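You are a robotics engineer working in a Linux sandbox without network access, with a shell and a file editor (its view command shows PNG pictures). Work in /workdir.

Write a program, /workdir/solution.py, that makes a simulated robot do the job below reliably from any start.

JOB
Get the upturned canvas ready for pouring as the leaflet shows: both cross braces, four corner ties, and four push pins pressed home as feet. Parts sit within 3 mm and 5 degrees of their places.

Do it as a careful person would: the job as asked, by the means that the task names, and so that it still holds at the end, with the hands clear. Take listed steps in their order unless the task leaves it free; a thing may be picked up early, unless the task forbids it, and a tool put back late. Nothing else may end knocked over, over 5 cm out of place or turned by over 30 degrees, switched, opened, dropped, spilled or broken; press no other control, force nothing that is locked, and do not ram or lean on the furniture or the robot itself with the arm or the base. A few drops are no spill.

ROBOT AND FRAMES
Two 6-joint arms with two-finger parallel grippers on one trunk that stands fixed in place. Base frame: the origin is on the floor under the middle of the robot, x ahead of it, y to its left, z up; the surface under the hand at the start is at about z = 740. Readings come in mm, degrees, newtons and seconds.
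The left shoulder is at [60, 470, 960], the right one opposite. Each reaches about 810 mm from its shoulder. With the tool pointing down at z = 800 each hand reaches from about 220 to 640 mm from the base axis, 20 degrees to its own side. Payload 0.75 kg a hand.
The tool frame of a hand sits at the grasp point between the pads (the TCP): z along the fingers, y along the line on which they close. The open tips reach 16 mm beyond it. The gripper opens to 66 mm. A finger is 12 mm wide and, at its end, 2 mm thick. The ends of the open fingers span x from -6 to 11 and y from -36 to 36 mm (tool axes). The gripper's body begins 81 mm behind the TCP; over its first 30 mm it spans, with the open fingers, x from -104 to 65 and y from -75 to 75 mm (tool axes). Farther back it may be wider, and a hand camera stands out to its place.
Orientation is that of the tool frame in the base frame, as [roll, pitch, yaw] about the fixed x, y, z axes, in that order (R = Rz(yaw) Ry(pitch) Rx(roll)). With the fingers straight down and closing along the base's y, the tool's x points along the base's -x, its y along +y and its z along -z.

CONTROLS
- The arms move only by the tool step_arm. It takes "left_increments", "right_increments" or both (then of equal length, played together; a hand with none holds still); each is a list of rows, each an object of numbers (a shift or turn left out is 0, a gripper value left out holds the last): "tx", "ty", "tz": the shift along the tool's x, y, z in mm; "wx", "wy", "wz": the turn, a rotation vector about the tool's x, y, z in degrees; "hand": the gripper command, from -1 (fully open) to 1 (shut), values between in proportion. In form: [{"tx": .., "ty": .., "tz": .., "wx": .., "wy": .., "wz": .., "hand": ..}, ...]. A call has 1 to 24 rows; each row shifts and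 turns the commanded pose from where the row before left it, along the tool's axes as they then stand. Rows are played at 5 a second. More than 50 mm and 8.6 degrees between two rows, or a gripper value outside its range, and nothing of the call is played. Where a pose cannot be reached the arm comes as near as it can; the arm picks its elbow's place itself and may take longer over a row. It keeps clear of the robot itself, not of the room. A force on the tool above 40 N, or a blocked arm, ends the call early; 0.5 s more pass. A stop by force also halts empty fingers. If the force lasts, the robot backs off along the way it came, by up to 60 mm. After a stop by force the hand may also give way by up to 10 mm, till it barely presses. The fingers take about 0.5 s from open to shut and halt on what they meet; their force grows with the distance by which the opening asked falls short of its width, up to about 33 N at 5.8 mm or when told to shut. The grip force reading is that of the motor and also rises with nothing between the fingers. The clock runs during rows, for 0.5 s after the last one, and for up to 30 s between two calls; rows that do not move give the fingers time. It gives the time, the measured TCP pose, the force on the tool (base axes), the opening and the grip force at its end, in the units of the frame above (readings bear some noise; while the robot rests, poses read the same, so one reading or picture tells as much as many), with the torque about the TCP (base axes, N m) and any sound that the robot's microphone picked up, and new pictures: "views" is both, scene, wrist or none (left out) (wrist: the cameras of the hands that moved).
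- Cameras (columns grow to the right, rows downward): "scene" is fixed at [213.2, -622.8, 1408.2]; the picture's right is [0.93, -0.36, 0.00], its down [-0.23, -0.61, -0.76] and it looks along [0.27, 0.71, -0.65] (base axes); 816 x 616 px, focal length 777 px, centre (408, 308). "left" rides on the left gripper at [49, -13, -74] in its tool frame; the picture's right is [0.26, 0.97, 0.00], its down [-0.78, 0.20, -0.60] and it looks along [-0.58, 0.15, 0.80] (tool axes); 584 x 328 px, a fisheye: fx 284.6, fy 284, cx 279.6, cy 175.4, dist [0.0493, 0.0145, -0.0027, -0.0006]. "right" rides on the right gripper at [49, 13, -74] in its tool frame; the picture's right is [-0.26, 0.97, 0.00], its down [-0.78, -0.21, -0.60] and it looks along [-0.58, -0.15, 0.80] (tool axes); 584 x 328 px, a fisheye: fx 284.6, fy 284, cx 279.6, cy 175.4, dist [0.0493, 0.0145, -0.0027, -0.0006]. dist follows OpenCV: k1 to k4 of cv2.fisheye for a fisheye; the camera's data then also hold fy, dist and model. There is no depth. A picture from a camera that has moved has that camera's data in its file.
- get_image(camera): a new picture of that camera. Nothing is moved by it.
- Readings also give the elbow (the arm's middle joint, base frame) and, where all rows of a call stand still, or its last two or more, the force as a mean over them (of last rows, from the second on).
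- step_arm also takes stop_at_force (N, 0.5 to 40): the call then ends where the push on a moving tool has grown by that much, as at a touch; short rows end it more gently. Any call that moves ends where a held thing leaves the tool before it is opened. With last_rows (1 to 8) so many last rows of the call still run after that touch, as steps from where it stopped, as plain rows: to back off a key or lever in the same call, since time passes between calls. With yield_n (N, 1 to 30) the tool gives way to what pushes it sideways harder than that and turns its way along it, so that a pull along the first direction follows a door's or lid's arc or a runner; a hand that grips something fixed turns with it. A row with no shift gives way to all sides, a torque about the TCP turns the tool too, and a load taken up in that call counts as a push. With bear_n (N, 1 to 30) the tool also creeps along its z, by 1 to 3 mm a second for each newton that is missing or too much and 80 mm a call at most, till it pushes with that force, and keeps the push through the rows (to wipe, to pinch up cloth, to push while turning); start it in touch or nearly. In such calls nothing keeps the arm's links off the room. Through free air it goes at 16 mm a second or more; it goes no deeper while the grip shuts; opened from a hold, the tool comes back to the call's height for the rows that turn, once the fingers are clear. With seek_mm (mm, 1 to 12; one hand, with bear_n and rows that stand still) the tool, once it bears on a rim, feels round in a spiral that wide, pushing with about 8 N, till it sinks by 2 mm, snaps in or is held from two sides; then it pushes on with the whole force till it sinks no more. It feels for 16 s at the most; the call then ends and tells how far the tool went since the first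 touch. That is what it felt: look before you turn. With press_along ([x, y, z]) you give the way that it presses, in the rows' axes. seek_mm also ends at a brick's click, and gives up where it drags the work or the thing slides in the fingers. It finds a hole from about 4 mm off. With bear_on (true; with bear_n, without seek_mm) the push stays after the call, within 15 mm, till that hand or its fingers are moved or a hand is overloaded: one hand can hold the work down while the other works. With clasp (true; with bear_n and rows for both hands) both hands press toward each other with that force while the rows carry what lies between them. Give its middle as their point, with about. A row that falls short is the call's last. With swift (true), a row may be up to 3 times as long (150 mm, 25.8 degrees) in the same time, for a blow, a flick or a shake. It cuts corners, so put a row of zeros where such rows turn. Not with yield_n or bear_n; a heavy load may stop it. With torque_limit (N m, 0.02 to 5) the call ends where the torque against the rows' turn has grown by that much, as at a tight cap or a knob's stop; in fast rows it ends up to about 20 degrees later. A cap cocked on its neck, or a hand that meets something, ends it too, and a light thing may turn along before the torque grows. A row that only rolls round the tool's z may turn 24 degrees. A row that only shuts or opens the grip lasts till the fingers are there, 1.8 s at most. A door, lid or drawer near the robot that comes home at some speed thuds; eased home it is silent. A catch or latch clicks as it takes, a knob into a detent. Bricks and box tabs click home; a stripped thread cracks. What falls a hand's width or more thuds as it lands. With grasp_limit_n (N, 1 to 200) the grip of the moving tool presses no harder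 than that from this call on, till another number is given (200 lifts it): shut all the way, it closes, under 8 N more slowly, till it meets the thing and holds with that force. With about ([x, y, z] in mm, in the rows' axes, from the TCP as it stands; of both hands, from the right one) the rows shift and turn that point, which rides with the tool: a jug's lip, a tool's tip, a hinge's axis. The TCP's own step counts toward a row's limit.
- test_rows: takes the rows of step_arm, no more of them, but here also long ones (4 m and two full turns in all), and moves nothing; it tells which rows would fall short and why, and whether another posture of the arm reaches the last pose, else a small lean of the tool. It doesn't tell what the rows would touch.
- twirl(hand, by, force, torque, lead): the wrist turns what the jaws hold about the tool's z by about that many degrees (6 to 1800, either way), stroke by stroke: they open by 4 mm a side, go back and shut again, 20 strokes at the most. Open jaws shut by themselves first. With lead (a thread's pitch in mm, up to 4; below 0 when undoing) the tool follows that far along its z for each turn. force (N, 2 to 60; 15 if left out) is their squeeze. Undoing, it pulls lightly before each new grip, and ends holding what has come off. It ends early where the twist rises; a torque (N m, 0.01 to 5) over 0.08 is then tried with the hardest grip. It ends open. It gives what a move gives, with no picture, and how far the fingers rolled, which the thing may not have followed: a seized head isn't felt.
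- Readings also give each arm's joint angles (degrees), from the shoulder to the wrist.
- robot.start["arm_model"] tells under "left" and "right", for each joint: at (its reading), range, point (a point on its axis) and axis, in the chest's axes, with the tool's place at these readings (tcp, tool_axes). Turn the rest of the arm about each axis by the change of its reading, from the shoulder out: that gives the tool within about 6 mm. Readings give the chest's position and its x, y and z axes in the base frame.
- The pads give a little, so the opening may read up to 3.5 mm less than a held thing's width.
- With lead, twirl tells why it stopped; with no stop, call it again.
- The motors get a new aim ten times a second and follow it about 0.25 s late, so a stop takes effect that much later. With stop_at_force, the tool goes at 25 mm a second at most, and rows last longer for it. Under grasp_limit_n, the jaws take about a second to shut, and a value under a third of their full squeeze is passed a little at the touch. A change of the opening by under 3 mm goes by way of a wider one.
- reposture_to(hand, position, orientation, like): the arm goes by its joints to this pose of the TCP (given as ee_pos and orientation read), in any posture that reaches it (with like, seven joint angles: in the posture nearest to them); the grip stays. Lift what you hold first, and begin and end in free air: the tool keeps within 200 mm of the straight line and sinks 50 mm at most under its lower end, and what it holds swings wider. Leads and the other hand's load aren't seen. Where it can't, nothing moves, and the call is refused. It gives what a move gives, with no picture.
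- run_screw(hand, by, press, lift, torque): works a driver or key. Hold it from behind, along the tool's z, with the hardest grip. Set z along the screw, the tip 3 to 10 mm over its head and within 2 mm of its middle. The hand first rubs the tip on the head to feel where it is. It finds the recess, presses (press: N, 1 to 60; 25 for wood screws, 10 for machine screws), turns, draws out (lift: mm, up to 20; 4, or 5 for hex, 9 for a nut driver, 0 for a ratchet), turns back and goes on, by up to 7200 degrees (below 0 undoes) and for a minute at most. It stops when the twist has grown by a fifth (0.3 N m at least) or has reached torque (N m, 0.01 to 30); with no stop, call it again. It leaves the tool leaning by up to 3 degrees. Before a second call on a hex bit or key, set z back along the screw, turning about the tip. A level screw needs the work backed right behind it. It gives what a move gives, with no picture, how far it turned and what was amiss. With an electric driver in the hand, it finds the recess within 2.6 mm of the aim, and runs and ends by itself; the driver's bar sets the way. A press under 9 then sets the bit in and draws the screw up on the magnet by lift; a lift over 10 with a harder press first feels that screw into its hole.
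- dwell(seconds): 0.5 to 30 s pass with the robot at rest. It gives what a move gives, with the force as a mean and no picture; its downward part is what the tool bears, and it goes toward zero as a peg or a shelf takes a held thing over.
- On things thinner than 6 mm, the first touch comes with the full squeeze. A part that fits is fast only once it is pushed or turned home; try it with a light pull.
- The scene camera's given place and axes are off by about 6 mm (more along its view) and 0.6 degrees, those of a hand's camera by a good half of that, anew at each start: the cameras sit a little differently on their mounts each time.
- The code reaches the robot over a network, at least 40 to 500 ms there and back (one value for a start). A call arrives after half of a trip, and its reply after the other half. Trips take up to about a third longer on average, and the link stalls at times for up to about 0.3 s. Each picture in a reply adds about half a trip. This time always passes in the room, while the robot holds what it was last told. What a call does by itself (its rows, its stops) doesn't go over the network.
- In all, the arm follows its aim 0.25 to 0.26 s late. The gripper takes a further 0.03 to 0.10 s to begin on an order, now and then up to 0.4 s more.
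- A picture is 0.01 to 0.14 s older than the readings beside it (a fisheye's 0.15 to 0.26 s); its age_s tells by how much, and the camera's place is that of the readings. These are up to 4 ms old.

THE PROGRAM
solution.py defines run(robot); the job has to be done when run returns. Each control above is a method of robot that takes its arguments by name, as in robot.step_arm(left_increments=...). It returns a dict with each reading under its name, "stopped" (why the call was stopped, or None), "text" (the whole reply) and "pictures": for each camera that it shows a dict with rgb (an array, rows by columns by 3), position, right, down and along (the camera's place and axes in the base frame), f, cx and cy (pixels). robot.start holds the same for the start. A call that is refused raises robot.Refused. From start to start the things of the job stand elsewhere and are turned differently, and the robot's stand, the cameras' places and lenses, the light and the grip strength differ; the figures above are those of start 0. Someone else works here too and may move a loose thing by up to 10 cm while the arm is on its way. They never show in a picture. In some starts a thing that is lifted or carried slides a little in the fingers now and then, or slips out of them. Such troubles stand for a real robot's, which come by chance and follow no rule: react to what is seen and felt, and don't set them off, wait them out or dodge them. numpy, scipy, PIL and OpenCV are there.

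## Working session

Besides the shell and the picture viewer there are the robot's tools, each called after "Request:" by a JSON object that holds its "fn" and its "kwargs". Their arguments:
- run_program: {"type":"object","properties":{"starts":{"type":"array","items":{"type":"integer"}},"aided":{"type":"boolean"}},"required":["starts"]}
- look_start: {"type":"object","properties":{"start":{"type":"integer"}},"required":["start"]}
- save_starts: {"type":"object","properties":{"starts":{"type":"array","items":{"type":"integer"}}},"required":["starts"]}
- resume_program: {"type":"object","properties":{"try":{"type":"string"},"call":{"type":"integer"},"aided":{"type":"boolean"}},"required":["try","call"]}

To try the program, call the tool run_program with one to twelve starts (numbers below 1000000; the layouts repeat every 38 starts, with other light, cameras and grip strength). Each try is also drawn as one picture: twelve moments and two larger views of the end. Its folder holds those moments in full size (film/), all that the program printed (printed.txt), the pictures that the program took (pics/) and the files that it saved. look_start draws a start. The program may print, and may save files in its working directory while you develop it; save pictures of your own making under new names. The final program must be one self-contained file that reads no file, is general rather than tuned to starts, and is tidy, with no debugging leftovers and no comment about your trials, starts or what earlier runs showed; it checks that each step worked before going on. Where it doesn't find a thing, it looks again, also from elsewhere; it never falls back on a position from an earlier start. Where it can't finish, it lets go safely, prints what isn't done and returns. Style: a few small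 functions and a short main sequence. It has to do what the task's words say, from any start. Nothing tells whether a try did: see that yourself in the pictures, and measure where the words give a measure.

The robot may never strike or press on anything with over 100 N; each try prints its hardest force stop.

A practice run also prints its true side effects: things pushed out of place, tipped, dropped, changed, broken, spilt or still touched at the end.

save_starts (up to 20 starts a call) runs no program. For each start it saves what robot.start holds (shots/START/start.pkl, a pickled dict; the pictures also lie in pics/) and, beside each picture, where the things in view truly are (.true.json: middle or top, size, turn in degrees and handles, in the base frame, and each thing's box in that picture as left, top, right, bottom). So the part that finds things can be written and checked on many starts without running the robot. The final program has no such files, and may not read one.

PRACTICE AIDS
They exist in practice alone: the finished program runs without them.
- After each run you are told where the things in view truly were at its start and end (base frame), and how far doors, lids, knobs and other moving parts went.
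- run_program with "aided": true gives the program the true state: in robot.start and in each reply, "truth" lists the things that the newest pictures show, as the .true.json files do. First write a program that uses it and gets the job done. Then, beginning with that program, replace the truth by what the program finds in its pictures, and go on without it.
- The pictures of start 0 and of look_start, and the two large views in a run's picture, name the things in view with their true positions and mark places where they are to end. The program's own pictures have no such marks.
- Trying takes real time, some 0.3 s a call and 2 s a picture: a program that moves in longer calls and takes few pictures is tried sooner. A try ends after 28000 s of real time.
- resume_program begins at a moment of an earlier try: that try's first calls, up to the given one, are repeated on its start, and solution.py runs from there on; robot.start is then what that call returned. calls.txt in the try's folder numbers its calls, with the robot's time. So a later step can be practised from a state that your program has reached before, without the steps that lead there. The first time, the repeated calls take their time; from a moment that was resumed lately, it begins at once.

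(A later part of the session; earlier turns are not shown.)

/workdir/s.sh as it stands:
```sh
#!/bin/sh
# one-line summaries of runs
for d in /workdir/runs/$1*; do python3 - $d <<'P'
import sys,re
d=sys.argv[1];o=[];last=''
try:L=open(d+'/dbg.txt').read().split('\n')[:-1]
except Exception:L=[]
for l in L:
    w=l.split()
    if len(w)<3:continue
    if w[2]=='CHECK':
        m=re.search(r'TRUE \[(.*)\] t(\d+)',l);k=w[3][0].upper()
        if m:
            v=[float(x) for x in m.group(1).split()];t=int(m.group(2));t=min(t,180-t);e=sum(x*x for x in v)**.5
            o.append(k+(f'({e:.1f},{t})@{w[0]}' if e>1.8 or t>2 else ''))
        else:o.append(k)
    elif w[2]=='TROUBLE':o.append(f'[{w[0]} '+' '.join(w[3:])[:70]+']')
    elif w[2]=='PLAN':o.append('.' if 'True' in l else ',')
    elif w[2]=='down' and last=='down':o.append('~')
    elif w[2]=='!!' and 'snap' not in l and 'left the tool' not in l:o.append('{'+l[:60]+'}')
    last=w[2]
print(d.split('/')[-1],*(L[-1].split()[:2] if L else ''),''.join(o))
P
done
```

Request:
{"fn": "run_program", "kwargs": {"starts": [126,138,139,140,141,142,143,144,145,146,147,148]}}

```text
start 126: the program ran to its end; ended at 1365 s after 703 calls; force stops 0; side effects: none; picture: runs/052_start126/film.png
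truly, at the start (base frame, mm): upturned canvas middle [385.0, -48.0, 759.0], turned -90.0 degrees; cross brace middle [385.0, 98.0, 751.0], turned 180.0 degrees; cross brace middle [385.0, 146.0, 751.0], turned 180.0 degrees; corner tie middle [273.0, -203.0, 750.0], turned -26.0 degrees; corner tie middle [359.0, -246.0, 750.0], turned -92.0 degrees; corner tie middle [411.0, -246.0, 750.0], turned -89.0 degrees; corner tie middle [463.0, -246.0, 750.0], turned -94.0 degrees; red push pin middle [263.0, 228.0, 749.0], turned -170.0 degrees; red push pin middle [527.0, 239.0, 749.0], turned -36.0 degrees; red push pin middle [347.0, 198.0, 767.0], turned 107.0 degrees; red push pin middle [557.0, 246.0, 749.0], turned 140.0 degrees; prep board middle [385.0, -48.0, 748.0], turned -90.0 degrees; yellow t-shirt middle [362.0, 330.0, 763.0], its own corners (two of the hem, then the upper outer ends) [[271.0, 339.0, 742.0], [320.0, 261.0, 755.0], [387.0, 229.0, 751.0], [360.0, 437.0, 741.0]], the middle of its top edge [453.0, 266.0, 754.0], 24% lying open; leaflet middle [646.0, -33.0, 873.0], turned -92.0 degrees; purple t-shirt middle [349.0, -447.0, 761.0], its own corners (two of the hem, then the upper outer ends) [[306.0, -455.0, 745.0], [292.0, -428.0, 742.0], [335.0, -492.0, 741.0], [292.0, -374.0, 741.0]], the middle of its top edge [388.0, -458.0, 746.0], 27% lying open
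truly, at the end (base frame, mm): upturned canvas middle [386.0, -48.0, 759.0], turned -90.0 degrees; cross brace middle [386.0, -48.0, 760.0], turned 90.0 degrees; cross brace middle [386.0, -49.0, 760.0], turned 0.0 degrees; corner tie middle [320.0, -114.0, 769.0], turned -44.0 degrees; corner tie middle [451.0, 18.0, 769.0], turned 135.0 degrees; corner tie middle [319.0, 18.0, 769.0], turned 45.0 degrees; corner tie middle [452.0, -114.0, 769.0], turned -135.0 degrees; red push pin middle [477.0, 44.0, 775.0], turned -101.0 degrees; red push pin middle [293.0, 43.0, 775.0], turned 162.0 degrees; red push pin middle [478.0, -140.0, 775.0], turned 171.0 degrees; red push pin middle [294.0, -140.0, 775.0], turned 94.0 degrees; purple t-shirt middle [349.0, -447.0, 761.0], its own corners (two of the hem, then the upper outer ends) [[306.0, -455.0, 745.0], [292.0, -428.0, 742.0], [335.0, -492.0, 741.0], [292.0, -374.0, 741.0]], the middle of its top edge [388.0, -458.0, 746.0], 27% lying open; teal paint jar middle [300.0, -650.0, 772.0], turned -100.0 degrees; yellow t-shirt middle [362.0, 330.0, 763.0], its own corners (two of the hem, then the upper outer ends) [[271.0, 339.0, 742.0], [320.0, 261.0, 755.0], [387.0, 229.0, 751.0], [360.0, 437.0, 741.0]], the middle of its top edge [453.0, 266.0, 754.0], 24% lying open; pink paint jar middle [375.0, -715.0, 772.0], turned -87.0 degrees; gold paint jar middle [285.0, -735.0, 772.0], turned -83.0 degrees
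Both braces, four ties and four pins are in place.

start 138: the program ran to its end; ended at 1613 s after 791 calls; force stops 0; side effects: none; picture: runs/052_start138/film.png
truly, at the start (base frame, mm): upturned canvas middle [453.0, -55.0, 759.0], turned -1.0 degrees; cross brace middle [485.0, 98.0, 751.0], turned 180.0 degrees; cross brace middle [485.0, 146.0, 751.0], turned 180.0 degrees; corner tie middle [407.0, -246.0, 750.0], turned -87.0 degrees; corner tie middle [459.0, -246.0, 750.0], turned -92.0 degrees; corner tie middle [511.0, -246.0, 750.0], turned -89.0 degrees; corner tie middle [563.0, -246.0, 750.0], turned -94.0 degrees; red push pin middle [334.0, 207.0, 749.0], turned 18.0 degrees; red push pin middle [599.0, 260.0, 749.0], turned 111.0 degrees; red push pin middle [334.0, 156.0, 749.0], turned 30.0 degrees; red push pin middle [606.0, 132.0, 755.0], turned 162.0 degrees; yellow t-shirt middle [462.0, 330.0, 763.0], its own corners (two of the hem, then the upper outer ends) [[371.0, 339.0, 742.0], [420.0, 261.0, 755.0], [487.0, 229.0, 751.0], [460.0, 437.0, 741.0]], the middle of its top edge [553.0, 266.0, 754.0], 24% lying open; prep board middle [485.0, -48.0, 748.0], turned -90.0 degrees; purple t-shirt middle [449.0, -447.0, 761.0], its own corners (two of the hem, then the upper outer ends) [[406.0, -455.0, 745.0], [392.0, -428.0, 742.0], [435.0, -492.0, 741.0], [392.0, -374.0, 741.0]], the middle of its top edge [488.0, -458.0, 746.0], 27% lying open; leaflet middle [746.0, -40.0, 873.0], turned -90.0 degrees
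truly, at the end (base frame, mm): upturned canvas middle [455.0, -55.0, 759.0], turned -2.0 degrees; cross brace middle [455.0, -55.0, 760.0], turned 88.0 degrees; cross brace middle [454.0, -55.0, 760.0], turned 178.0 degrees; corner tie middle [518.0, -123.0, 769.0], turned 43.0 degrees; corner tie middle [523.0, 8.0, 769.0], turned 133.0 degrees; corner tie middle [391.0, 13.0, 769.0], turned -137.0 degrees; corner tie middle [386.0, -118.0, 769.0], turned 132.0 degrees; red push pin middle [366.0, 40.0, 775.0], turned -2.0 degrees; red push pin middle [550.0, 33.0, 775.0], turned -104.0 degrees; red push pin middle [543.0, -151.0, 775.0], turned 60.0 degrees; red push pin middle [359.0, -144.0, 775.0], turned -104.0 degrees; teal paint jar middle [400.0, -650.0, 772.0], turned -100.0 degrees; purple t-shirt middle [449.0, -447.0, 761.0], its own corners (two of the hem, then the upper outer ends) [[406.0, -455.0, 745.0], [392.0, -428.0, 742.0], [435.0, -492.0, 741.0], [392.0, -374.0, 741.0]], the middle of its top edge [488.0, -458.0, 746.0], 27% lying open; gold paint jar middle [385.0, -735.0, 772.0], turned -83.0 degrees; yellow t-shirt middle [462.0, 330.0, 763.0], its own corners (two of the hem, then the upper outer ends) [[371.0, 339.0, 742.0], [420.0, 261.0, 755.0], [487.0, 229.0, 751.0], [460.0, 437.0, 741.0]], the middle of its top edge [553.0, 266.0, 754.0], 24% lying open; pink paint jar middle [475.0, -715.0, 772.0], turned -87.0 degrees
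Both braces, four ties and four pins are in place.

start 139: the program ran to its end; ended at 1378 s after 847 calls; force stops 0; side effects: none; picture: runs/052_start139/film.png
truly, at the start (base frame, mm): upturned canvas middle [485.0, -48.0, 759.0], turned -90.0 degrees; cross brace middle [485.0, 98.0, 751.0], turned -180.0 degrees; cross brace middle [485.0, 146.0, 751.0], turned -180.0 degrees; corner tie middle [407.0, -246.0, 750.0], turned -87.0 degrees; corner tie middle [361.0, -259.0, 750.0], turned 86.0 degrees; corner tie middle [511.0, -246.0, 750.0], turned -89.0 degrees; corner tie middle [596.0, -244.0, 750.0], turned 89.0 degrees; red push pin middle [359.0, 163.0, 755.0], turned 9.0 degrees; red push pin middle [338.0, -55.0, 749.0], turned 6.0 degrees; red push pin middle [636.0, 50.0, 749.0], turned 7.0 degrees; red push pin middle [362.0, 211.0, 755.0], turned -103.0 degrees; prep board middle [485.0, -48.0, 748.0], turned -90.0 degrees; yellow t-shirt middle [462.0, 330.0, 763.0], its own corners (two of the hem, then the upper outer ends) [[371.0, 339.0, 742.0], [420.0, 261.0, 755.0], [487.0, 230.0, 751.0], [460.0, 437.0, 741.0]], the middle of its top edge [553.0, 266.0, 754.0], 24% lying open; purple t-shirt middle [450.0, -447.0, 761.0], its own corners (two of the hem, then the upper outer ends) [[407.0, -455.0, 745.0], [392.0, -428.0, 742.0], [436.0, -492.0, 741.0], [392.0, -373.0, 741.0]], the middle of its top edge [488.0, -458.0, 746.0], 27% lying open
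truly, at the end (base frame, mm): upturned canvas middle [486.0, -47.0, 759.0], turned -91.0 degrees; cross brace middle [486.0, -47.0, 760.0], turned 89.0 degrees; cross brace middle [486.0, -47.0, 760.0], turned 179.0 degrees; corner tie middle [551.0, -114.0, 769.0], turned 44.0 degrees; corner tie middle [553.0, 18.0, 769.0], turned 134.0 degrees; corner tie middle [421.0, 20.0, 769.0], turned -135.0 degrees; corner tie middle [419.0, -111.0, 769.0], turned -46.0 degrees; red push pin middle [396.0, 47.0, 775.0], turned -62.0 degrees; red push pin middle [393.0, -137.0, 775.0], turned -71.0 degrees; red push pin middle [579.0, 44.0, 775.0], turned 170.0 degrees; red push pin middle [577.0, -140.0, 775.0], turned 47.0 degrees; teal paint jar middle [400.0, -650.0, 772.0], turned -100.0 degrees; purple t-shirt middle [450.0, -447.0, 761.0], its own corners (two of the hem, then the upper outer ends) [[407.0, -455.0, 745.0], [392.0, -428.0, 742.0], [436.0, -492.0, 741.0], [392.0, -373.0, 741.0]], the middle of its top edge [488.0, -458.0, 746.0], 27% lying open; gold paint jar middle [385.0, -735.0, 772.0], turned -83.0 degrees; yellow t-shirt middle [462.0, 330.0, 763.0], its own corners (two of the hem, then the upper outer ends) [[371.0, 339.0, 742.0], [420.0, 261.0, 755.0], [487.0, 230.0, 751.0], [460.0, 437.0, 741.0]], the middle of its top edge [553.0, 266.0, 754.0], 24% lying open; pink paint jar middle [475.0, -715.0, 772.0], turned -87.0 degrees
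Both braces, four ties and four pins are in place.

start 140: the program ran to its end; ended at 1238 s after 718 calls; force stops 0; side effects: none; picture: runs/052_start140/film.png
truly, at the start (base frame, mm): upturned canvas middle [485.0, -48.0, 759.0], turned -90.0 degrees; cross brace middle [485.0, 98.0, 751.0], turned 180.0 degrees; cross brace middle [485.0, 146.0, 751.0], turned 180.0 degrees; corner tie middle [381.0, -229.0, 750.0], turned -102.0 degrees; corner tie middle [451.0, -261.0, 750.0], turned 95.0 degrees; corner tie middle [511.0, -246.0, 750.0], turned -89.0 degrees; corner tie middle [583.0, -228.0, 750.0], turned 103.0 degrees; red push pin middle [407.0, 196.0, 767.0], turned 90.0 degrees; red push pin middle [333.0, 190.0, 749.0], turned 49.0 degrees; red push pin middle [579.0, 333.0, 749.0], turned 82.0 degrees; red push pin middle [337.0, 108.0, 749.0], turned -63.0 degrees; prep board middle [485.0, -48.0, 748.0], turned -90.0 degrees; yellow t-shirt middle [462.0, 330.0, 763.0], its own corners (two of the hem, then the upper outer ends) [[371.0, 339.0, 742.0], [420.0, 261.0, 755.0], [487.0, 229.0, 751.0], [460.0, 437.0, 741.0]], the middle of its top edge [553.0, 266.0, 754.0], 24% lying open; purple t-shirt middle [449.0, -447.0, 761.0], its own corners (two of the hem, then the upper outer ends) [[406.0, -455.0, 745.0], [392.0, -428.0, 742.0], [435.0, -492.0, 741.0], [392.0, -374.0, 741.0]], the middle of its top edge [488.0, -458.0, 746.0], 27% lying open
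truly, at the end (base frame, mm): upturned canvas middle [448.0, -55.0, 759.0], turned -90.0 degrees; cross brace middle [448.0, -55.0, 760.0], turned 90.0 degrees; cross brace middle [448.0, -55.0, 760.0], turned -180.0 degrees; corner tie middle [382.0, -121.0, 769.0], turned 135.0 degrees; corner tie middle [382.0, 11.0, 769.0], turned 45.0 degrees; corner tie middle [514.0, -121.0, 769.0], turned -135.0 degrees; corner tie middle [514.0, 11.0, 769.0], turned 135.0 degrees; red push pin middle [540.0, 37.0, 775.0], turned 14.0 degrees; red push pin middle [356.0, -147.0, 775.0], turned -124.0 degrees; red push pin middle [540.0, -147.0, 775.0], turned 115.0 degrees; teal paint jar middle [400.0, -650.0, 772.0], turned -100.0 degrees; purple t-shirt middle [449.0, -447.0, 761.0], its own corners (two of the hem, then the upper outer ends) [[406.0, -455.0, 745.0], [392.0, -428.0, 742.0], [435.0, -492.0, 741.0], [392.0, -374.0, 741.0]], the middle of its top edge [488.0, -458.0, 746.0], 27% lying open; gold paint jar middle [385.0, -735.0, 772.0], turned -83.0 degrees; yellow t-shirt middle [462.0, 330.0, 763.0], its own corners (two of the hem, then the upper outer ends) [[371.0, 339.0, 742.0], [420.0, 261.0, 755.0], [487.0, 229.0, 751.0], [460.0, 437.0, 741.0]], the middle of its top edge [553.0, 266.0, 754.0], 24% lying open; pink paint jar middle [475.0, -715.0, 772.0], turned -87.0 degrees; shipping label middle [620.0, -670.0, 815.0], turned -90.0 degrees
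Both braces, four ties and four pins are in place.

start 141: the program ran to its end; ended at 1206 s after 728 calls; force stops 0; side effects: none; picture: runs/052_start141/film.png
truly, at the start (base frame, mm): upturned canvas middle [502.0, -51.0, 759.0], turned -82.0 degrees; cross brace middle [485.0, 98.0, 751.0], turned 180.0 degrees; cross brace middle [485.0, 146.0, 751.0], turned 180.0 degrees; corner tie middle [377.0, -303.0, 750.0], turned -178.0 degrees; corner tie middle [459.0, -246.0, 750.0], turned -92.0 degrees; corner tie middle [511.0, -246.0, 750.0], turned -89.0 degrees; corner tie middle [563.0, -246.0, 750.0], turned -94.0 degrees; red push pin middle [331.0, 218.0, 749.0], turned 16.0 degrees; red push pin middle [676.0, 228.0, 749.0], turned -105.0 degrees; red push pin middle [359.0, 113.0, 755.0], turned -179.0 degrees; red push pin middle [604.0, 240.0, 749.0], turned -19.0 degrees; yellow t-shirt middle [462.0, 330.0, 763.0], its own corners (two of the hem, then the upper outer ends) [[371.0, 339.0, 742.0], [420.0, 261.0, 755.0], [487.0, 229.0, 751.0], [460.0, 437.0, 741.0]], the middle of its top edge [553.0, 266.0, 754.0], 24% lying open; prep board middle [485.0, -48.0, 748.0], turned -90.0 degrees; purple t-shirt middle [449.0, -447.0, 761.0], its own corners (two of the hem, then the upper outer ends) [[406.0, -455.0, 745.0], [392.0, -428.0, 742.0], [435.0, -492.0, 741.0], [392.0, -374.0, 741.0]], the middle of its top edge [488.0, -458.0, 746.0], 27% lying open
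truly, at the end (base frame, mm): upturned canvas middle [503.0, -53.0, 759.0], turned -83.0 degrees; cross brace middle [503.0, -53.0, 760.0], turned 97.0 degrees; cross brace middle [503.0, -53.0, 760.0], turned -173.0 degrees; corner tie middle [446.0, -127.0, 769.0], turned -38.0 degrees; corner tie middle [560.0, 21.0, 769.0], turned 142.0 degrees; corner tie middle [429.0, 4.0, 769.0], turned 53.0 degrees; corner tie middle [577.0, -110.0, 769.0], turned -127.0 degrees; red push pin middle [606.0, -133.0, 775.0], turned 40.0 degrees; red push pin middle [400.0, 27.0, 775.0], turned 3.0 degrees; red push pin middle [582.0, 50.0, 775.0], turned -50.0 degrees; red push pin middle [423.0, -155.0, 775.0], turned 39.0 degrees; teal paint jar middle [400.0, -650.0, 772.0], turned -100.0 degrees; purple t-shirt middle [449.0, -447.0, 761.0], its own corners (two of the hem, then the upper outer ends) [[406.0, -455.0, 745.0], [392.0, -428.0, 742.0], [435.0, -492.0, 741.0], [392.0, -374.0, 741.0]], the middle of its top edge [488.0, -458.0, 746.0], 27% lying open; gold paint jar middle [385.0, -735.0, 772.0], turned -83.0 degrees; yellow t-shirt middle [462.0, 330.0, 763.0], its own corners (two of the hem, then the upper outer ends) [[371.0, 339.0, 742.0], [420.0, 261.0, 755.0], [487.0, 229.0, 751.0], [460.0, 437.0, 741.0]], the middle of its top edge [553.0, 266.0, 754.0], 24% lying open; shipping label middle [620.0, -670.0, 815.0], turned -90.0 degrees
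Both braces, four ties and four pins are in place.

start 142: the program ran to its end; ended at 1063 s after 640 calls; force stops 0; side effects: none; picture: runs/052_start142/film.png
truly, at the start (base frame, mm): upturned canvas middle [435.0, 2.0, 759.0], turned -90.0 degrees; cross brace middle [435.0, 148.0, 751.0], turned -180.0 degrees; cross brace middle [435.0, 196.0, 751.0], turned -180.0 degrees; corner tie middle [325.0, -191.0, 750.0], turned 148.0 degrees; corner tie middle [409.0, -196.0, 750.0], turned -92.0 degrees; corner tie middle [461.0, -196.0, 750.0], turned -89.0 degrees; corner tie middle [513.0, -196.0, 750.0], turned -94.0 degrees; red push pin middle [264.0, 28.0, 749.0], turned -10.0 degrees; red push pin middle [287.0, 239.0, 749.0], turned -78.0 degrees; red push pin middle [577.0, 228.0, 757.0], turned -63.0 degrees; red push pin middle [623.0, 298.0, 749.0], turned -92.0 degrees; yellow t-shirt middle [412.0, 380.0, 763.0], its own corners (two of the hem, then the upper outer ends) [[321.0, 389.0, 742.0], [370.0, 311.0, 755.0], [437.0, 279.0, 751.0], [410.0, 487.0, 741.0]], the middle of its top edge [503.0, 316.0, 754.0], 24% lying open; prep board middle [435.0, 2.0, 748.0], turned -90.0 degrees; leaflet middle [686.0, 26.0, 873.0], turned -90.0 degrees; purple t-shirt middle [399.0, -397.0, 761.0], its own corners (two of the hem, then the upper outer ends) [[356.0, -405.0, 745.0], [342.0, -378.0, 742.0], [385.0, -442.0, 741.0], [342.0, -324.0, 741.0]], the middle of its top edge [438.0, -408.0, 746.0], 27% lying open
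truly, at the end (base frame, mm): upturned canvas middle [435.0, 1.0, 759.0], turned -90.0 degrees; cross brace middle [435.0, 1.0, 760.0], turned 90.0 degrees; cross brace middle [435.0, 1.0, 760.0], turned 0.0 degrees; corner tie middle [369.0, 68.0, 769.0], turned 45.0 degrees; corner tie middle [501.0, -64.0, 769.0], turned 45.0 degrees; corner tie middle [369.0, -64.0, 769.0], turned -45.0 degrees; corner tie middle [502.0, 67.0, 769.0], turned -45.0 degrees; red push pin middle [343.0, 94.0, 775.0], turned 178.0 degrees; red push pin middle [528.0, 93.0, 775.0], turned -80.0 degrees; red push pin middle [527.0, -91.0, 775.0], turned 63.0 degrees; red push pin middle [343.0, -90.0, 775.0], turned -147.0 degrees; teal paint jar middle [350.0, -600.0, 772.0], turned -100.0 degrees; purple t-shirt middle [399.0, -397.0, 761.0], its own corners (two of the hem, then the upper outer ends) [[356.0, -405.0, 745.0], [342.0, -378.0, 742.0], [385.0, -442.0, 741.0], [342.0, -324.0, 741.0]], the middle of its top edge [438.0, -408.0, 746.0], 27% lying open; gold paint jar middle [335.0, -685.0, 772.0], turned -83.0 degrees; yellow t-shirt middle [412.0, 380.0, 763.0], its own corners (two of the hem, then the upper outer ends) [[321.0, 389.0, 742.0], [370.0, 311.0, 755.0], [437.0, 279.0, 751.0], [410.0, 487.0, 741.0]], the middle of its top edge [503.0, 316.0, 754.0], 24% lying open; pink paint jar middle [425.0, -665.0, 772.0], turned -87.0 degrees
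truly, parts that move: brown carton left bottom flap turns from 90 (shut) to 0 (open) degrees: 0 at the start, 0 to 0 on the way, 0 at the end
Both braces, four ties and four pins are in place.

start 143: the program ran to its end; ended at 1079 s after 624 calls; force stops 0; side effects: none; picture: runs/052_start143/film.png
truly, at the start (base frame, mm): upturned canvas middle [385.0, -48.0, 759.0], turned -90.0 degrees; cross brace middle [385.0, 98.0, 751.0], turned -180.0 degrees; cross brace middle [385.0, 146.0, 751.0], turned -180.0 degrees; corner tie middle [294.0, -229.0, 750.0], turned 57.0 degrees; corner tie middle [359.0, -246.0, 750.0], turned -92.0 degrees; corner tie middle [411.0, -246.0, 750.0], turned -89.0 degrees; corner tie middle [500.0, -247.0, 750.0], turned 121.0 degrees; red push pin middle [260.0, 194.0, 755.0], turned -1.0 degrees; red push pin middle [583.0, 257.0, 749.0], turned 56.0 degrees; red push pin middle [537.0, 106.0, 749.0], turned 1.0 degrees; red push pin middle [519.0, 270.0, 749.0], turned -80.0 degrees; prep board middle [385.0, -48.0, 748.0], turned -90.0 degrees; yellow t-shirt middle [362.0, 330.0, 763.0], its own corners (two of the hem, then the upper outer ends) [[271.0, 339.0, 742.0], [320.0, 261.0, 755.0], [387.0, 229.0, 751.0], [360.0, 437.0, 741.0]], the middle of its top edge [453.0, 266.0, 754.0], 24% lying open; leaflet middle [643.0, -48.0, 873.0], turned -90.0 degrees
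truly, at the end (base frame, mm): upturned canvas middle [387.0, -49.0, 759.0], turned -90.0 degrees; cross brace middle [387.0, -49.0, 760.0], turned 90.0 degrees; cross brace middle [387.0, -49.0, 760.0], turned 180.0 degrees; corner tie middle [321.0, -115.0, 769.0], turned 135.0 degrees; corner tie middle [453.0, 17.0, 769.0], turned 135.0 degrees; corner tie middle [321.0, 17.0, 769.0], turned 45.0 degrees; corner tie middle [453.0, -115.0, 769.0], turned 45.0 degrees; red push pin middle [294.0, -141.0, 775.0], turned 127.0 degrees; red push pin middle [295.0, 43.0, 775.0], turned -178.0 degrees; red push pin middle [479.0, 43.0, 775.0], turned 113.0 degrees; red push pin middle [478.0, -141.0, 775.0], turned 63.0 degrees; purple t-shirt middle [349.0, -447.0, 761.0], its own corners (two of the hem, then the upper outer ends) [[306.0, -455.0, 745.0], [292.0, -428.0, 742.0], [335.0, -492.0, 741.0], [292.0, -374.0, 741.0]], the middle of its top edge [388.0, -458.0, 746.0], 27% lying open; teal paint jar middle [300.0, -650.0, 772.0], turned -100.0 degrees; yellow t-shirt middle [362.0, 330.0, 763.0], its own corners (two of the hem, then the upper outer ends) [[271.0, 339.0, 742.0], [320.0, 261.0, 755.0], [387.0, 229.0, 751.0], [360.0, 437.0, 741.0]], the middle of its top edge [453.0, 266.0, 754.0], 24% lying open; pink paint jar middle [375.0, -715.0, 772.0], turned -87.0 degrees; gold paint jar middle [285.0, -735.0, 772.0], turned -83.0 degrees
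Both braces, four ties and four pins are in place.

start 144: the program ran to its end; ended at 1031 s after 600 calls; force stops 0; side effects: none; picture: runs/052_start144/film.png
truly, at the start (base frame, mm): upturned canvas middle [435.0, -48.0, 759.0], turned -90.0 degrees; cross brace middle [435.0, 98.0, 751.0], turned -180.0 degrees; cross brace middle [435.0, 146.0, 751.0], turned -180.0 degrees; corner tie middle [323.0, -275.0, 750.0], turned -43.0 degrees; corner tie middle [409.0, -246.0, 750.0], turned -92.0 degrees; corner tie middle [461.0, -246.0, 750.0], turned -89.0 degrees; corner tie middle [513.0, -246.0, 750.0], turned -94.0 degrees; red push pin middle [648.0, 265.0, 749.0], turned 35.0 degrees; red push pin middle [643.0, 209.0, 749.0], turned -107.0 degrees; red push pin middle [579.0, 114.0, 752.0], turned -85.0 degrees; red push pin middle [533.0, 287.0, 749.0], turned 30.0 degrees; prep board middle [435.0, -48.0, 748.0], turned -90.0 degrees; yellow t-shirt middle [412.0, 330.0, 763.0], its own corners (two of the hem, then the upper outer ends) [[321.0, 339.0, 742.0], [370.0, 261.0, 755.0], [437.0, 230.0, 751.0], [410.0, 437.0, 741.0]], the middle of its top edge [503.0, 266.0, 754.0], 24% lying open; purple t-shirt middle [400.0, -447.0, 761.0], its own corners (two of the hem, then the upper outer ends) [[357.0, -455.0, 745.0], [342.0, -428.0, 742.0], [386.0, -492.0, 741.0], [342.0, -373.0, 741.0]], the middle of its top edge [438.0, -458.0, 746.0], 27% lying open; leaflet middle [695.0, -33.0, 873.0], turned -89.0 degrees
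truly, at the end (base frame, mm): upturned canvas middle [436.0, -49.0, 759.0], turned -90.0 degrees; cross brace middle [436.0, -49.0, 760.0], turned 90.0 degrees; cross brace middle [436.0, -49.0, 760.0], turned 180.0 degrees; corner tie middle [370.0, 17.0, 769.0], turned -135.0 degrees; corner tie middle [502.0, -116.0, 769.0], turned 45.0 degrees; corner tie middle [370.0, -115.0, 769.0], turned 135.0 degrees; corner tie middle [503.0, 16.0, 769.0], turned -45.0 degrees; red push pin middle [527.0, -142.0, 775.0], turned 64.0 degrees; red push pin middle [343.0, -141.0, 775.0], turned 59.0 degrees; red push pin middle [528.0, 42.0, 775.0], turned -151.0 degrees; red push pin middle [344.0, 43.0, 775.0], turned 179.0 degrees; purple t-shirt middle [400.0, -447.0, 761.0], its own corners (two of the hem, then the upper outer ends) [[357.0, -455.0, 745.0], [342.0, -428.0, 742.0], [386.0, -492.0, 741.0], [342.0, -373.0, 741.0]], the middle of its top edge [438.0, -458.0, 746.0], 27% lying open; teal paint jar middle [350.0, -650.0, 772.0], turned -100.0 degrees; gold paint jar middle [335.0, -735.0, 772.0], turned -83.0 degrees; yellow t-shirt middle [412.0, 330.0, 763.0], its own corners (two of the hem, then the upper outer ends) [[321.0, 339.0, 742.0], [370.0, 261.0, 755.0], [437.0, 230.0, 751.0], [410.0, 437.0, 741.0]], the middle of its top edge [503.0, 266.0, 754.0], 24% lying open; pink paint jar middle [425.0, -715.0, 772.0], turned -87.0 degrees
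Both braces, four ties and four pins are in place.

start 145: the program ran to its end; ended at 1512 s after 777 calls; force stops 0; side effects: none; picture: runs/052_start145/film.png
truly, at the start (base frame, mm): upturned canvas middle [435.0, 2.0, 759.0], turned -90.0 degrees; cross brace middle [435.0, 148.0, 751.0], turned 180.0 degrees; cross brace middle [435.0, 196.0, 751.0], turned 180.0 degrees; corner tie middle [357.0, -196.0, 750.0], turned -87.0 degrees; corner tie middle [291.0, -109.0, 748.0], turned 88.0 degrees; corner tie middle [438.0, -165.0, 750.0], turned -9.0 degrees; corner tie middle [513.0, -196.0, 750.0], turned -94.0 degrees; red push pin middle [506.0, 248.0, 767.0], turned 153.0 degrees; red push pin middle [606.0, 212.0, 749.0], turned 109.0 degrees; red push pin middle [587.0, 138.0, 749.0], turned -12.0 degrees; red push pin middle [551.0, 241.0, 755.0], turned 21.0 degrees; yellow t-shirt middle [412.0, 380.0, 763.0], its own corners (two of the hem, then the upper outer ends) [[321.0, 389.0, 742.0], [370.0, 311.0, 755.0], [437.0, 279.0, 751.0], [410.0, 487.0, 741.0]], the middle of its top edge [503.0, 316.0, 754.0], 24% lying open; prep board middle [435.0, 2.0, 748.0], turned -90.0 degrees; purple t-shirt middle [399.0, -397.0, 761.0], its own corners (two of the hem, then the upper outer ends) [[356.0, -405.0, 745.0], [342.0, -378.0, 742.0], [385.0, -442.0, 741.0], [342.0, -324.0, 741.0]], the middle of its top edge [438.0, -408.0, 746.0], 27% lying open; leaflet middle [694.0, -7.0, 873.0], turned -90.0 degrees
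truly, at the end (base frame, mm): upturned canvas middle [437.0, 2.0, 759.0], turned -90.0 degrees; cross brace middle [437.0, 3.0, 760.0], turned 89.0 degrees; cross brace middle [437.0, 2.0, 760.0], turned 180.0 degrees; corner tie middle [502.0, -64.0, 769.0], turned 44.0 degrees; corner tie middle [370.0, -63.0, 769.0], turned 134.0 degrees; corner tie middle [504.0, 68.0, 769.0], turned -46.0 degrees; corner tie middle [372.0, 69.0, 769.0], turned -135.0 degrees; red push pin middle [530.0, 94.0, 775.0], turned 49.0 degrees; red push pin middle [346.0, 95.0, 775.0], turned -148.0 degrees; red push pin middle [528.0, -90.0, 775.0], turned 80.0 degrees; red push pin middle [344.0, -89.0, 775.0], turned -129.0 degrees; teal paint jar middle [350.0, -600.0, 772.0], turned -100.0 degrees; purple t-shirt middle [399.0, -397.0, 761.0], its own corners (two of the hem, then the upper outer ends) [[356.0, -405.0, 745.0], [342.0, -378.0, 742.0], [385.0, -442.0, 741.0], [342.0, -324.0, 741.0]], the middle of its top edge [438.0, -408.0, 746.0], 27% lying open; gold paint jar middle [335.0, -685.0, 772.0], turned -83.0 degrees; yellow t-shirt middle [412.0, 380.0, 763.0], its own corners (two of the hem, then the upper outer ends) [[321.0, 389.0, 742.0], [370.0, 311.0, 755.0], [437.0, 279.0, 751.0], [410.0, 487.0, 741.0]], the middle of its top edge [503.0, 316.0, 754.0], 24% lying open; pink paint jar middle [425.0, -665.0, 772.0], turned -87.0 degrees
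Both braces, four ties and four pins are in place.

start 146: the program ran to its end; ended at 1766 s after 940 calls; force stops 0; side effects: prep pin4 on the floor; picture: runs/052_start146/film.png
truly, at the start (base frame, mm): upturned canvas middle [435.0, 2.0, 759.0], turned -90.0 degrees; cross brace middle [435.0, 148.0, 751.0], turned -180.0 degrees; cross brace middle [435.0, 196.0, 751.0], turned -180.0 degrees; corner tie middle [567.0, -191.0, 750.0], turned -83.0 degrees; corner tie middle [362.0, -170.0, 750.0], turned 134.0 degrees; corner tie middle [461.0, -196.0, 750.0], turned -89.0 degrees; corner tie middle [513.0, -196.0, 750.0], turned -94.0 degrees; red push pin middle [310.0, 116.0, 755.0], turned -176.0 degrees; red push pin middle [600.0, 272.0, 749.0], turned 131.0 degrees; red push pin middle [519.0, 241.0, 767.0], turned 114.0 degrees; red push pin middle [325.0, 238.0, 758.0], turned -29.0 degrees; yellow t-shirt middle [411.0, 380.0, 763.0], its own corners (two of the hem, then the upper outer ends) [[321.0, 389.0, 742.0], [370.0, 311.0, 755.0], [437.0, 279.0, 751.0], [410.0, 487.0, 741.0]], the middle of its top edge [503.0, 316.0, 754.0], 24% lying open; prep board middle [435.0, 2.0, 748.0], turned -90.0 degrees; purple t-shirt middle [400.0, -397.0, 761.0], its own corners (two of the hem, then the upper outer ends) [[357.0, -405.0, 745.0], [342.0, -378.0, 742.0], [386.0, -442.0, 741.0], [342.0, -323.0, 741.0]], the middle of its top edge [438.0, -408.0, 746.0], 27% lying open; leaflet middle [693.0, 2.0, 873.0], turned -90.0 degrees
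truly, at the end (base frame, mm): upturned canvas middle [438.0, 4.0, 759.0], turned -91.0 degrees; cross brace middle [438.0, 4.0, 760.0], turned 89.0 degrees; cross brace middle [438.0, 3.0, 760.0], turned 179.0 degrees; corner tie middle [370.0, -61.0, 769.0], turned -46.0 degrees; corner tie middle [502.0, -64.0, 769.0], turned -136.0 degrees; corner tie middle [373.0, 71.0, 769.0], turned -136.0 degrees; corner tie middle [505.0, 68.0, 769.0], turned 134.0 degrees; red push pin middle [348.0, 98.0, 775.0], turned 180.0 degrees; red push pin middle [532.0, 94.0, 775.0], turned -137.0 degrees; red push pin middle [528.0, -90.0, 775.0], turned -28.0 degrees; red push pin middle [106.0, 463.0, 9.0], turned -137.0 degrees; teal paint jar middle [350.0, -600.0, 772.0], turned -100.0 degrees; purple t-shirt middle [400.0, -397.0, 761.0], its own corners (two of the hem, then the upper outer ends) [[357.0, -405.0, 745.0], [342.0, -378.0, 742.0], [386.0, -442.0, 741.0], [342.0, -323.0, 741.0]], the middle of its top edge [438.0, -408.0, 746.0], 27% lying open; gold paint jar middle [335.0, -685.0, 772.0], turned -83.0 degrees; yellow t-shirt middle [412.0, 380.0, 763.0], its own corners (two of the hem, then the upper outer ends) [[321.0, 389.0, 742.0], [369.0, 311.0, 755.0], [437.0, 280.0, 751.0], [410.0, 487.0, 741.0]], the middle of its top edge [503.0, 316.0, 754.0], 24% lying open; pink paint jar middle [425.0, -665.0, 772.0], turned -87.0 degrees
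Not fitted: pin
What went wrong: the pin is no longer where it was seen; no pin can be found

start 147: the program ran to its end; ended at 1119 s after 652 calls; force stops 0; side effects: none; picture: runs/052_start147/film.png
truly, at the start (base frame, mm): upturned canvas middle [435.0, 2.0, 759.0], turned -90.0 degrees; cross brace middle [411.0, 161.0, 751.0], turned 0.0 degrees; cross brace middle [435.0, 196.0, 751.0], turned -180.0 degrees; corner tie middle [357.0, -196.0, 750.0], turned -87.0 degrees; corner tie middle [409.0, -196.0, 750.0], turned -92.0 degrees; corner tie middle [461.0, -196.0, 750.0], turned -89.0 degrees; corner tie middle [531.0, -192.0, 750.0], turned -67.0 degrees; red push pin middle [288.0, 184.0, 749.0], turned 110.0 degrees; red push pin middle [409.0, 246.0, 767.0], turned 90.0 degrees; red push pin middle [324.0, 240.0, 758.0], turned -25.0 degrees; red push pin middle [586.0, 123.0, 753.0], turned -73.0 degrees; prep board middle [435.0, 2.0, 748.0], turned -90.0 degrees; purple t-shirt middle [400.0, -397.0, 761.0], its own corners (two of the hem, then the upper outer ends) [[357.0, -405.0, 745.0], [342.0, -378.0, 742.0], [386.0, -442.0, 741.0], [342.0, -323.0, 741.0]], the middle of its top edge [438.0, -408.0, 746.0], 27% lying open; leaflet middle [693.0, 2.0, 873.0], turned -90.0 degrees; yellow t-shirt middle [411.0, 380.0, 763.0], its own corners (two of the hem, then the upper outer ends) [[321.0, 389.0, 742.0], [370.0, 311.0, 755.0], [437.0, 279.0, 751.0], [410.0, 487.0, 741.0]], the middle of its top edge [503.0, 316.0, 754.0], 24% lying open
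truly, at the end (base frame, mm): upturned canvas middle [438.0, -2.0, 759.0], turned -90.0 degrees; cross brace middle [438.0, -1.0, 760.0], turned 90.0 degrees; cross brace middle [439.0, -1.0, 760.0], turned -180.0 degrees; corner tie middle [373.0, 64.0, 769.0], turned 45.0 degrees; corner tie middle [504.0, 65.0, 769.0], turned 135.0 degrees; corner tie middle [373.0, -68.0, 769.0], turned 135.0 degrees; corner tie middle [504.0, -67.0, 769.0], turned -135.0 degrees; red push pin middle [530.0, -93.0, 775.0], turned 46.0 degrees; red push pin middle [346.0, -93.0, 775.0], turned 47.0 degrees; red push pin middle [530.0, 91.0, 775.0], turned -154.0 degrees; teal paint jar middle [350.0, -600.0, 772.0], turned -100.0 degrees; purple t-shirt middle [400.0, -397.0, 761.0], its own corners (two of the hem, then the upper outer ends) [[357.0, -405.0, 745.0], [342.0, -378.0, 742.0], [386.0, -442.0, 741.0], [342.0, -323.0, 741.0]], the middle of its top edge [438.0, -408.0, 746.0], 27% lying open; gold paint jar middle [335.0, -685.0, 772.0], turned -83.0 degrees; yellow t-shirt middle [411.0, 380.0, 763.0], its own corners (two of the hem, then the upper outer ends) [[321.0, 389.0, 742.0], [369.0, 311.0, 755.0], [437.0, 280.0, 751.0], [410.0, 487.0, 741.0]], the middle of its top edge [503.0, 316.0, 754.0], 24% lying open; pink paint jar middle [425.0, -665.0, 772.0], turned -87.0 degrees; shipping label middle [570.0, -620.0, 815.0], turned -90.0 degrees
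Both braces, four ties and four pins are in place.

start 148: the program ran to its end; ended at 1775 s after 998 calls; force stops 0; side effects: none; picture: runs/052_start148/film.png
truly, at the start (base frame, mm): upturned canvas middle [435.0, 102.0, 759.0], turned -90.0 degrees; cross brace middle [435.0, 248.0, 751.0], turned -180.0 degrees; cross brace middle [435.0, 296.0, 751.0], turned -180.0 degrees; corner tie middle [357.0, -96.0, 750.0], turned -87.0 degrees; corner tie middle [409.0, -96.0, 750.0], turned -92.0 degrees; corner tie middle [461.0, -96.0, 750.0], turned -89.0 degrees; corner tie middle [513.0, -96.0, 750.0], turned -94.0 degrees; red push pin middle [612.0, 467.0, 749.0], turned -81.0 degrees; red push pin middle [277.0, 243.0, 749.0], turned 131.0 degrees; red push pin middle [281.0, 330.0, 749.0], turned -12.0 degrees; red push pin middle [562.0, 132.0, 759.0], turned -64.0 degrees; purple t-shirt middle [400.0, -297.0, 761.0], its own corners (two of the hem, then the upper outer ends) [[357.0, -305.0, 745.0], [342.0, -278.0, 742.0], [386.0, -342.0, 741.0], [342.0, -223.0, 741.0]], the middle of its top edge [438.0, -308.0, 746.0], 27% lying open; prep board middle [435.0, 102.0, 748.0], turned -90.0 degrees; yellow t-shirt middle [411.0, 480.0, 763.0], its own corners (two of the hem, then the upper outer ends) [[321.0, 489.0, 742.0], [369.0, 411.0, 755.0], [437.0, 379.0, 751.0], [409.0, 587.0, 741.0]], the middle of its top edge [503.0, 416.0, 754.0], 24% lying open; leaflet middle [698.0, 83.0, 873.0], turned -91.0 degrees; folded teal t-shirt middle [650.0, -279.0, 770.0], turned -89.0 degrees
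truly, at the end (base frame, mm): upturned canvas middle [440.0, 104.0, 759.0], turned -90.0 degrees; cross brace middle [440.0, 104.0, 760.0], turned -90.0 degrees; cross brace middle [440.0, 104.0, 760.0], turned -180.0 degrees; corner tie middle [506.0, 170.0, 769.0], turned -45.0 degrees; corner tie middle [374.0, 170.0, 769.0], turned 45.0 degrees; corner tie middle [374.0, 38.0, 769.0], turned -45.0 degrees; corner tie middle [506.0, 38.0, 769.0], turned -135.0 degrees; red push pin middle [348.0, 12.0, 775.0], turned 60.0 degrees; red push pin middle [532.0, 12.0, 775.0], turned 47.0 degrees; red push pin middle [348.0, 196.0, 775.0], turned 87.0 degrees; red push pin middle [532.0, 196.0, 775.0], turned 137.0 degrees; teal paint jar middle [350.0, -500.0, 772.0], turned -100.0 degrees; gold paint jar middle [335.0, -585.0, 772.0], turned -83.0 degrees; pink paint jar middle [425.0, -565.0, 772.0], turned -87.0 degrees; yellow t-shirt middle [411.0, 480.0, 763.0], its own corners (two of the hem, then the upper outer ends) [[321.0, 489.0, 742.0], [369.0, 411.0, 755.0], [437.0, 380.0, 751.0], [409.0, 587.0, 741.0]], the middle of its top edge [503.0, 416.0, 754.0], 24% lying open; purple t-shirt middle [400.0, -297.0, 761.0], its own corners (two of the hem, then the upper outer ends) [[357.0, -305.0, 745.0], [342.0, -278.0, 742.0], [386.0, -342.0, 741.0], [342.0, -223.0, 741.0]], the middle of its top edge [438.0, -308.0, 746.0], 27% lying open
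Both braces, four ties and four pins are in place.
```

```bash
cd /workdir; ./s.sh 052 | cut -c1-330; grep -E "PLAN|TROUBLE|sight pin|pin \[|draw|shut| at " runs/052_start146/dbg.txt | awk '$1>300' | cut -c1-170 | head -80
```

```text
052_start126 702 1361s .L..U,.T.T.T.T...[383 a pin is no longer where it was seen],,.P,,..P,,.P,,.P
052_start138 790 1608s .L..U,.T.T.T.T,,.P,,.P,,.P,,[681 the pin has slipped],,.P
052_start139 846 1374s .[61 no lower brace can be reached].L.U,.T.T.T.T,,..P,,,,.P.P,[686 the fingers did not get round the pin],,.[771 the pin sits badly in the fingers]..P
052_start140 717 1234s [36 the canvas was not seen well enough].L.U,.T.T.T.T......P..P,,...P,,.P
052_start141 727 1201s .L,.U,.T.T.T.T.,.P,,.P,,.P,,....P
052_start142 639 1057s .L..U,.T.T.T.T,,,.P,,.P,.P,,.P
052_start143 623 1075s ..L.U,.T.T.T.T,,.P,,.P,,.P,,.P
052_start144 599 1027s .L.U,.T.T.T.T,,.P,,.P..P,,..P
052_start145 776 1506s ..L.U,.T.T.T.[324 the fingers missed the tie]..T,,..P,.P,,[596 the fingers did not get round the pin],,.P,,.P
052_start146 939 1758s .L.U,.T.T.T.T.....P,,{488 874s !! ['heard: thud']}.P.[553 the pin is no longer where it was seen],,.P[651 no pin can be found][675 no pin can be found][699 no pin can be found][723 no pin can be found][747 no pin can be found][771 no pin can be found][795 no pin can be found][819 no pin can be found][843 n
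052_start147 651 1114s .L..U,.T.T.T.T,,.P,,.P..P,.P
052_start148 997 1770s ............................................L..U[288 the upper brace is not in its place]..U.T.T.[453 the tie is no longer where it was seen].T.T,.....P,,,.P.P,,..,,.....P
319 470s PLAN tie right True 8.04 [ 570.34 -184.93  747.56] [369.22 -58.24 768.64] 23.49 23.85
332 488s at [-0.8  -0.86  0.7   0.19] [ 0.2 -0.3  0.5]
333 490s shut 18.9 20.0
369 529s PLAN pin left True 3.94 [325.42 243.82 759.45] [526.78 101.18 778.44] 27.32 45.04
374 543s pin [325.18 244.89 759.37] [0.7  0.59 0.41] [0.99 0.89] 196 [1.49 1.34]
376 548s pin [325.17 244.89 759.35] [0.7  0.58 0.41] [0.99 0.82] 294 [2.72 1.24]
376 548s PLAN pin left True 5.31 [325.17 244.89 759.35] [526.78 101.18 778.44] 24.15 45.04
379 557s sight pin 75 0.99 [ 0.61 -0.19  1.08 -0.39  0.71  0.  ]
381 558s sight pin 72 1.0 [-1.28 -0.1  -0.18  0.07  0.13 -0.02]
386 563s at [ 0.2  -0.35 -0.08 -0.1 ] [1.5 0.5 2.4]
387 564s shut 15.8 18
398 577s PLAN pin left True 6.14 [326.06 244.46 759.35] [526.78 101.18 778.44] 20.26 50.05
402 590s pin [324.72 245.   759.01] [0.61 0.68 0.41] [0.98 0.83] 196 [1.48 1.26]
404 594s pin [324.74 245.03 759.09] [0.61 0.68 0.41] [0.95 0.77] 292 [2.73 1.17]
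404 594s PLAN pin left True 8.01 [592.28 276.61 748.5 ] [526.78 101.18 778.44] 41.38 50.05
408 612s pin [593.3  276.17 747.09] [0.72 0.69 0.05] [0.89 0.97] 196 [1.34 2.29]
408 612s PLAN pin left True 7.58 [593.02 275.85 748.5 ] [526.78 101.18 778.44] 40.69 50.03
410 627s sight pin 89 0.99 [-1.08  0.46  0.9   0.1  -0.19 -0.  ]
415 631s sight pin 77 0.99 [-0.51 -0.01 -0.73 -0.08 -0.42  0.  ]
419 635s at [ 0.41 -0.63  0.66  0.12] [-1.6  0.5  2.2]
420 636s shut 13.0 18
455 685s PLAN pin left False 14.98 [516.29 247.35 769.52] [ 332.07 -168.81  754.5 ] 43.03 45.0
460 708s pin [518.01 248.78 770.52] [-0.01  0.01  1.  ] [1.   0.71] 148 [1.5 1.1]
460 708s PLAN pin left False 9.09 [518.01 248.78 770.52] [349.05  11.42 772.07] 50.12 40.07
463 732s sight pin 63 0.98 [-0.22 -0.3   0.01 -0.23  0.08 -0.  ]
466 734s sight pin 64 1.0 [ 0.58  0.5   0.27  0.01  0.06 -0.01]
473 740s at [-0.91 -0.25 -0.17 -0.21] [ 0.2 -0.1  0.9]
474 742s shut 12.1 18
474 742s draw [0. 0. 0. 0.] [-2.9 -1.1  3.9] 12.1
475 743s draw [ 0.  -0.1 -0.1 -0. ] [-1.1  0.7  2.3] 11.9
476 744s draw [ 0.02 -0.12 -0.1   0.1 ] [-0.1  0.6  0.5] 11.9
477 745s draw [ 0.02 -0.1  -0.23  0.1 ] [-2.9  0.7 -1.9] 11.9
478 746s draw [ 0.12 -0.1  -0.33  0.1 ] [-1.8  0.5 -3.4] 11.9
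479 746s draw [ 0.11 -0.06 -1.09 -0.  ] [-4.5  1.3 -5.3] 11.9
480 748s draw [ 0.01 -0.06 -1.18  0.02] [ 0.1  1.  -5.9] 11.9
482 779s draw [-0.55 -0.13 -3.74 -0.15] [ 0.6 -0.6 -7. ] 11.3
484 811s draw [-1.68  0.27 -6.84 -0.16] [ 0.5  1.1 -6.8] 11.3
485 812s draw [-0.82 -0.02 -7.74 -0.03] [-0.6  1.1 -6.1] 11.3
487 843s draw [ -1.53   0.8  -12.23  -0.15] [ 0.8  1.6 -7.5] 11.3
488 874s draw [ -2.19   4.19 -18.61  -0.2 ] [ 1.2  0.1 -2.5] 11.2
501 922s PLAN pin right True 2.0 [348.88  12.57 772.07] [527.1  -80.47 778.25] 40.07 50.01
504 932s sight pin 80 1.0 [ 0.81  0.03 -1.61  0.6  -2.54  0.01]
509 936s sight pin 74 0.95 [1.24 0.21 0.8  0.04 0.46 0.  ]
511 939s at [ 0.38  0.79 -0.38 -0.13] [-0.6 -0.5  0.9]
512 940s shut 13.1 18
550 992s PLAN pin left True 10.57 [324.74 245.03 759.09] [343.64 102.22 779.01] 20.11 50.1
553 1009s sight pin 0 0.0 [ 0.  0.  0.  0.  0. -6.]
553 1009s TROUBLE the pin is no longer where it was seen
580 1059s pin [307.46 119.63 754.26] [-0.12  0.99  0.02] [0.96 0.95] 206 [1.44 1.67]
580 1059s PLAN pin left False 13.53 [307.47 119.66 753.23] [399.  185.  754.5] 15.02 20.0
585 1083s pin [307.59 119.64 753.84] [-0.12  0.99  0.03] [0.91 0.96] 190 [1.36 2.07]
585 1083s PLAN pin left False 13.53 [307.65 119.37 753.81] [399.  185.  754.5] 15.03 20.0
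587 1096s sight pin 94 1.0 [-0.23 -0.   -0.06  0.38 -0.12 -0.01]
590 1099s sight pin 90 0.98 [ 0.47 -0.02 -0.04 -1.03  1.14  0.  ]
594 1102s at [ 0.05  0.87 -0.23  0.28] [ 0.6 -0.8  1.3]
595 1109s shut 29.2 36
609 1127s PLAN pin left True 1.09 [399.8  184.44 754.5 ] [343.57 103.19 778.5 ] 40.0 50.0
611 1132s sight pin 90 1.0 [-0.84  3.38  1.39  0.62 -0.82 -0.01]
613 1134s sight pin 80 1.0 [-0.98  0.1   0.46  0.07 -0.42 -0.  ]
619 1139s at [ 0.34  0.95 -0.82  0.3 ] [0.5 0.1 0.4]
620 1140s shut 13.0 18
651 1183s TROUBLE no pin can be found
675 1229s TROUBLE no pin can be found
699 1277s TROUBLE no pin can be found
723 1325s TROUBLE no pin can be found
747 1374s TROUBLE no pin can be found
771 1423s TROUBLE no pin can be found
795 1471s TROUBLE no pin can be found
819 1520s TROUBLE no pin can be found
843 1568s TROUBLE no pin can be found
867 1616s TROUBLE no pin can be found
891 1665s TROUBLE no pin can be found
915 1712s TROUBLE no pin can be found
939 1758s TROUBLE no pin can be found
```

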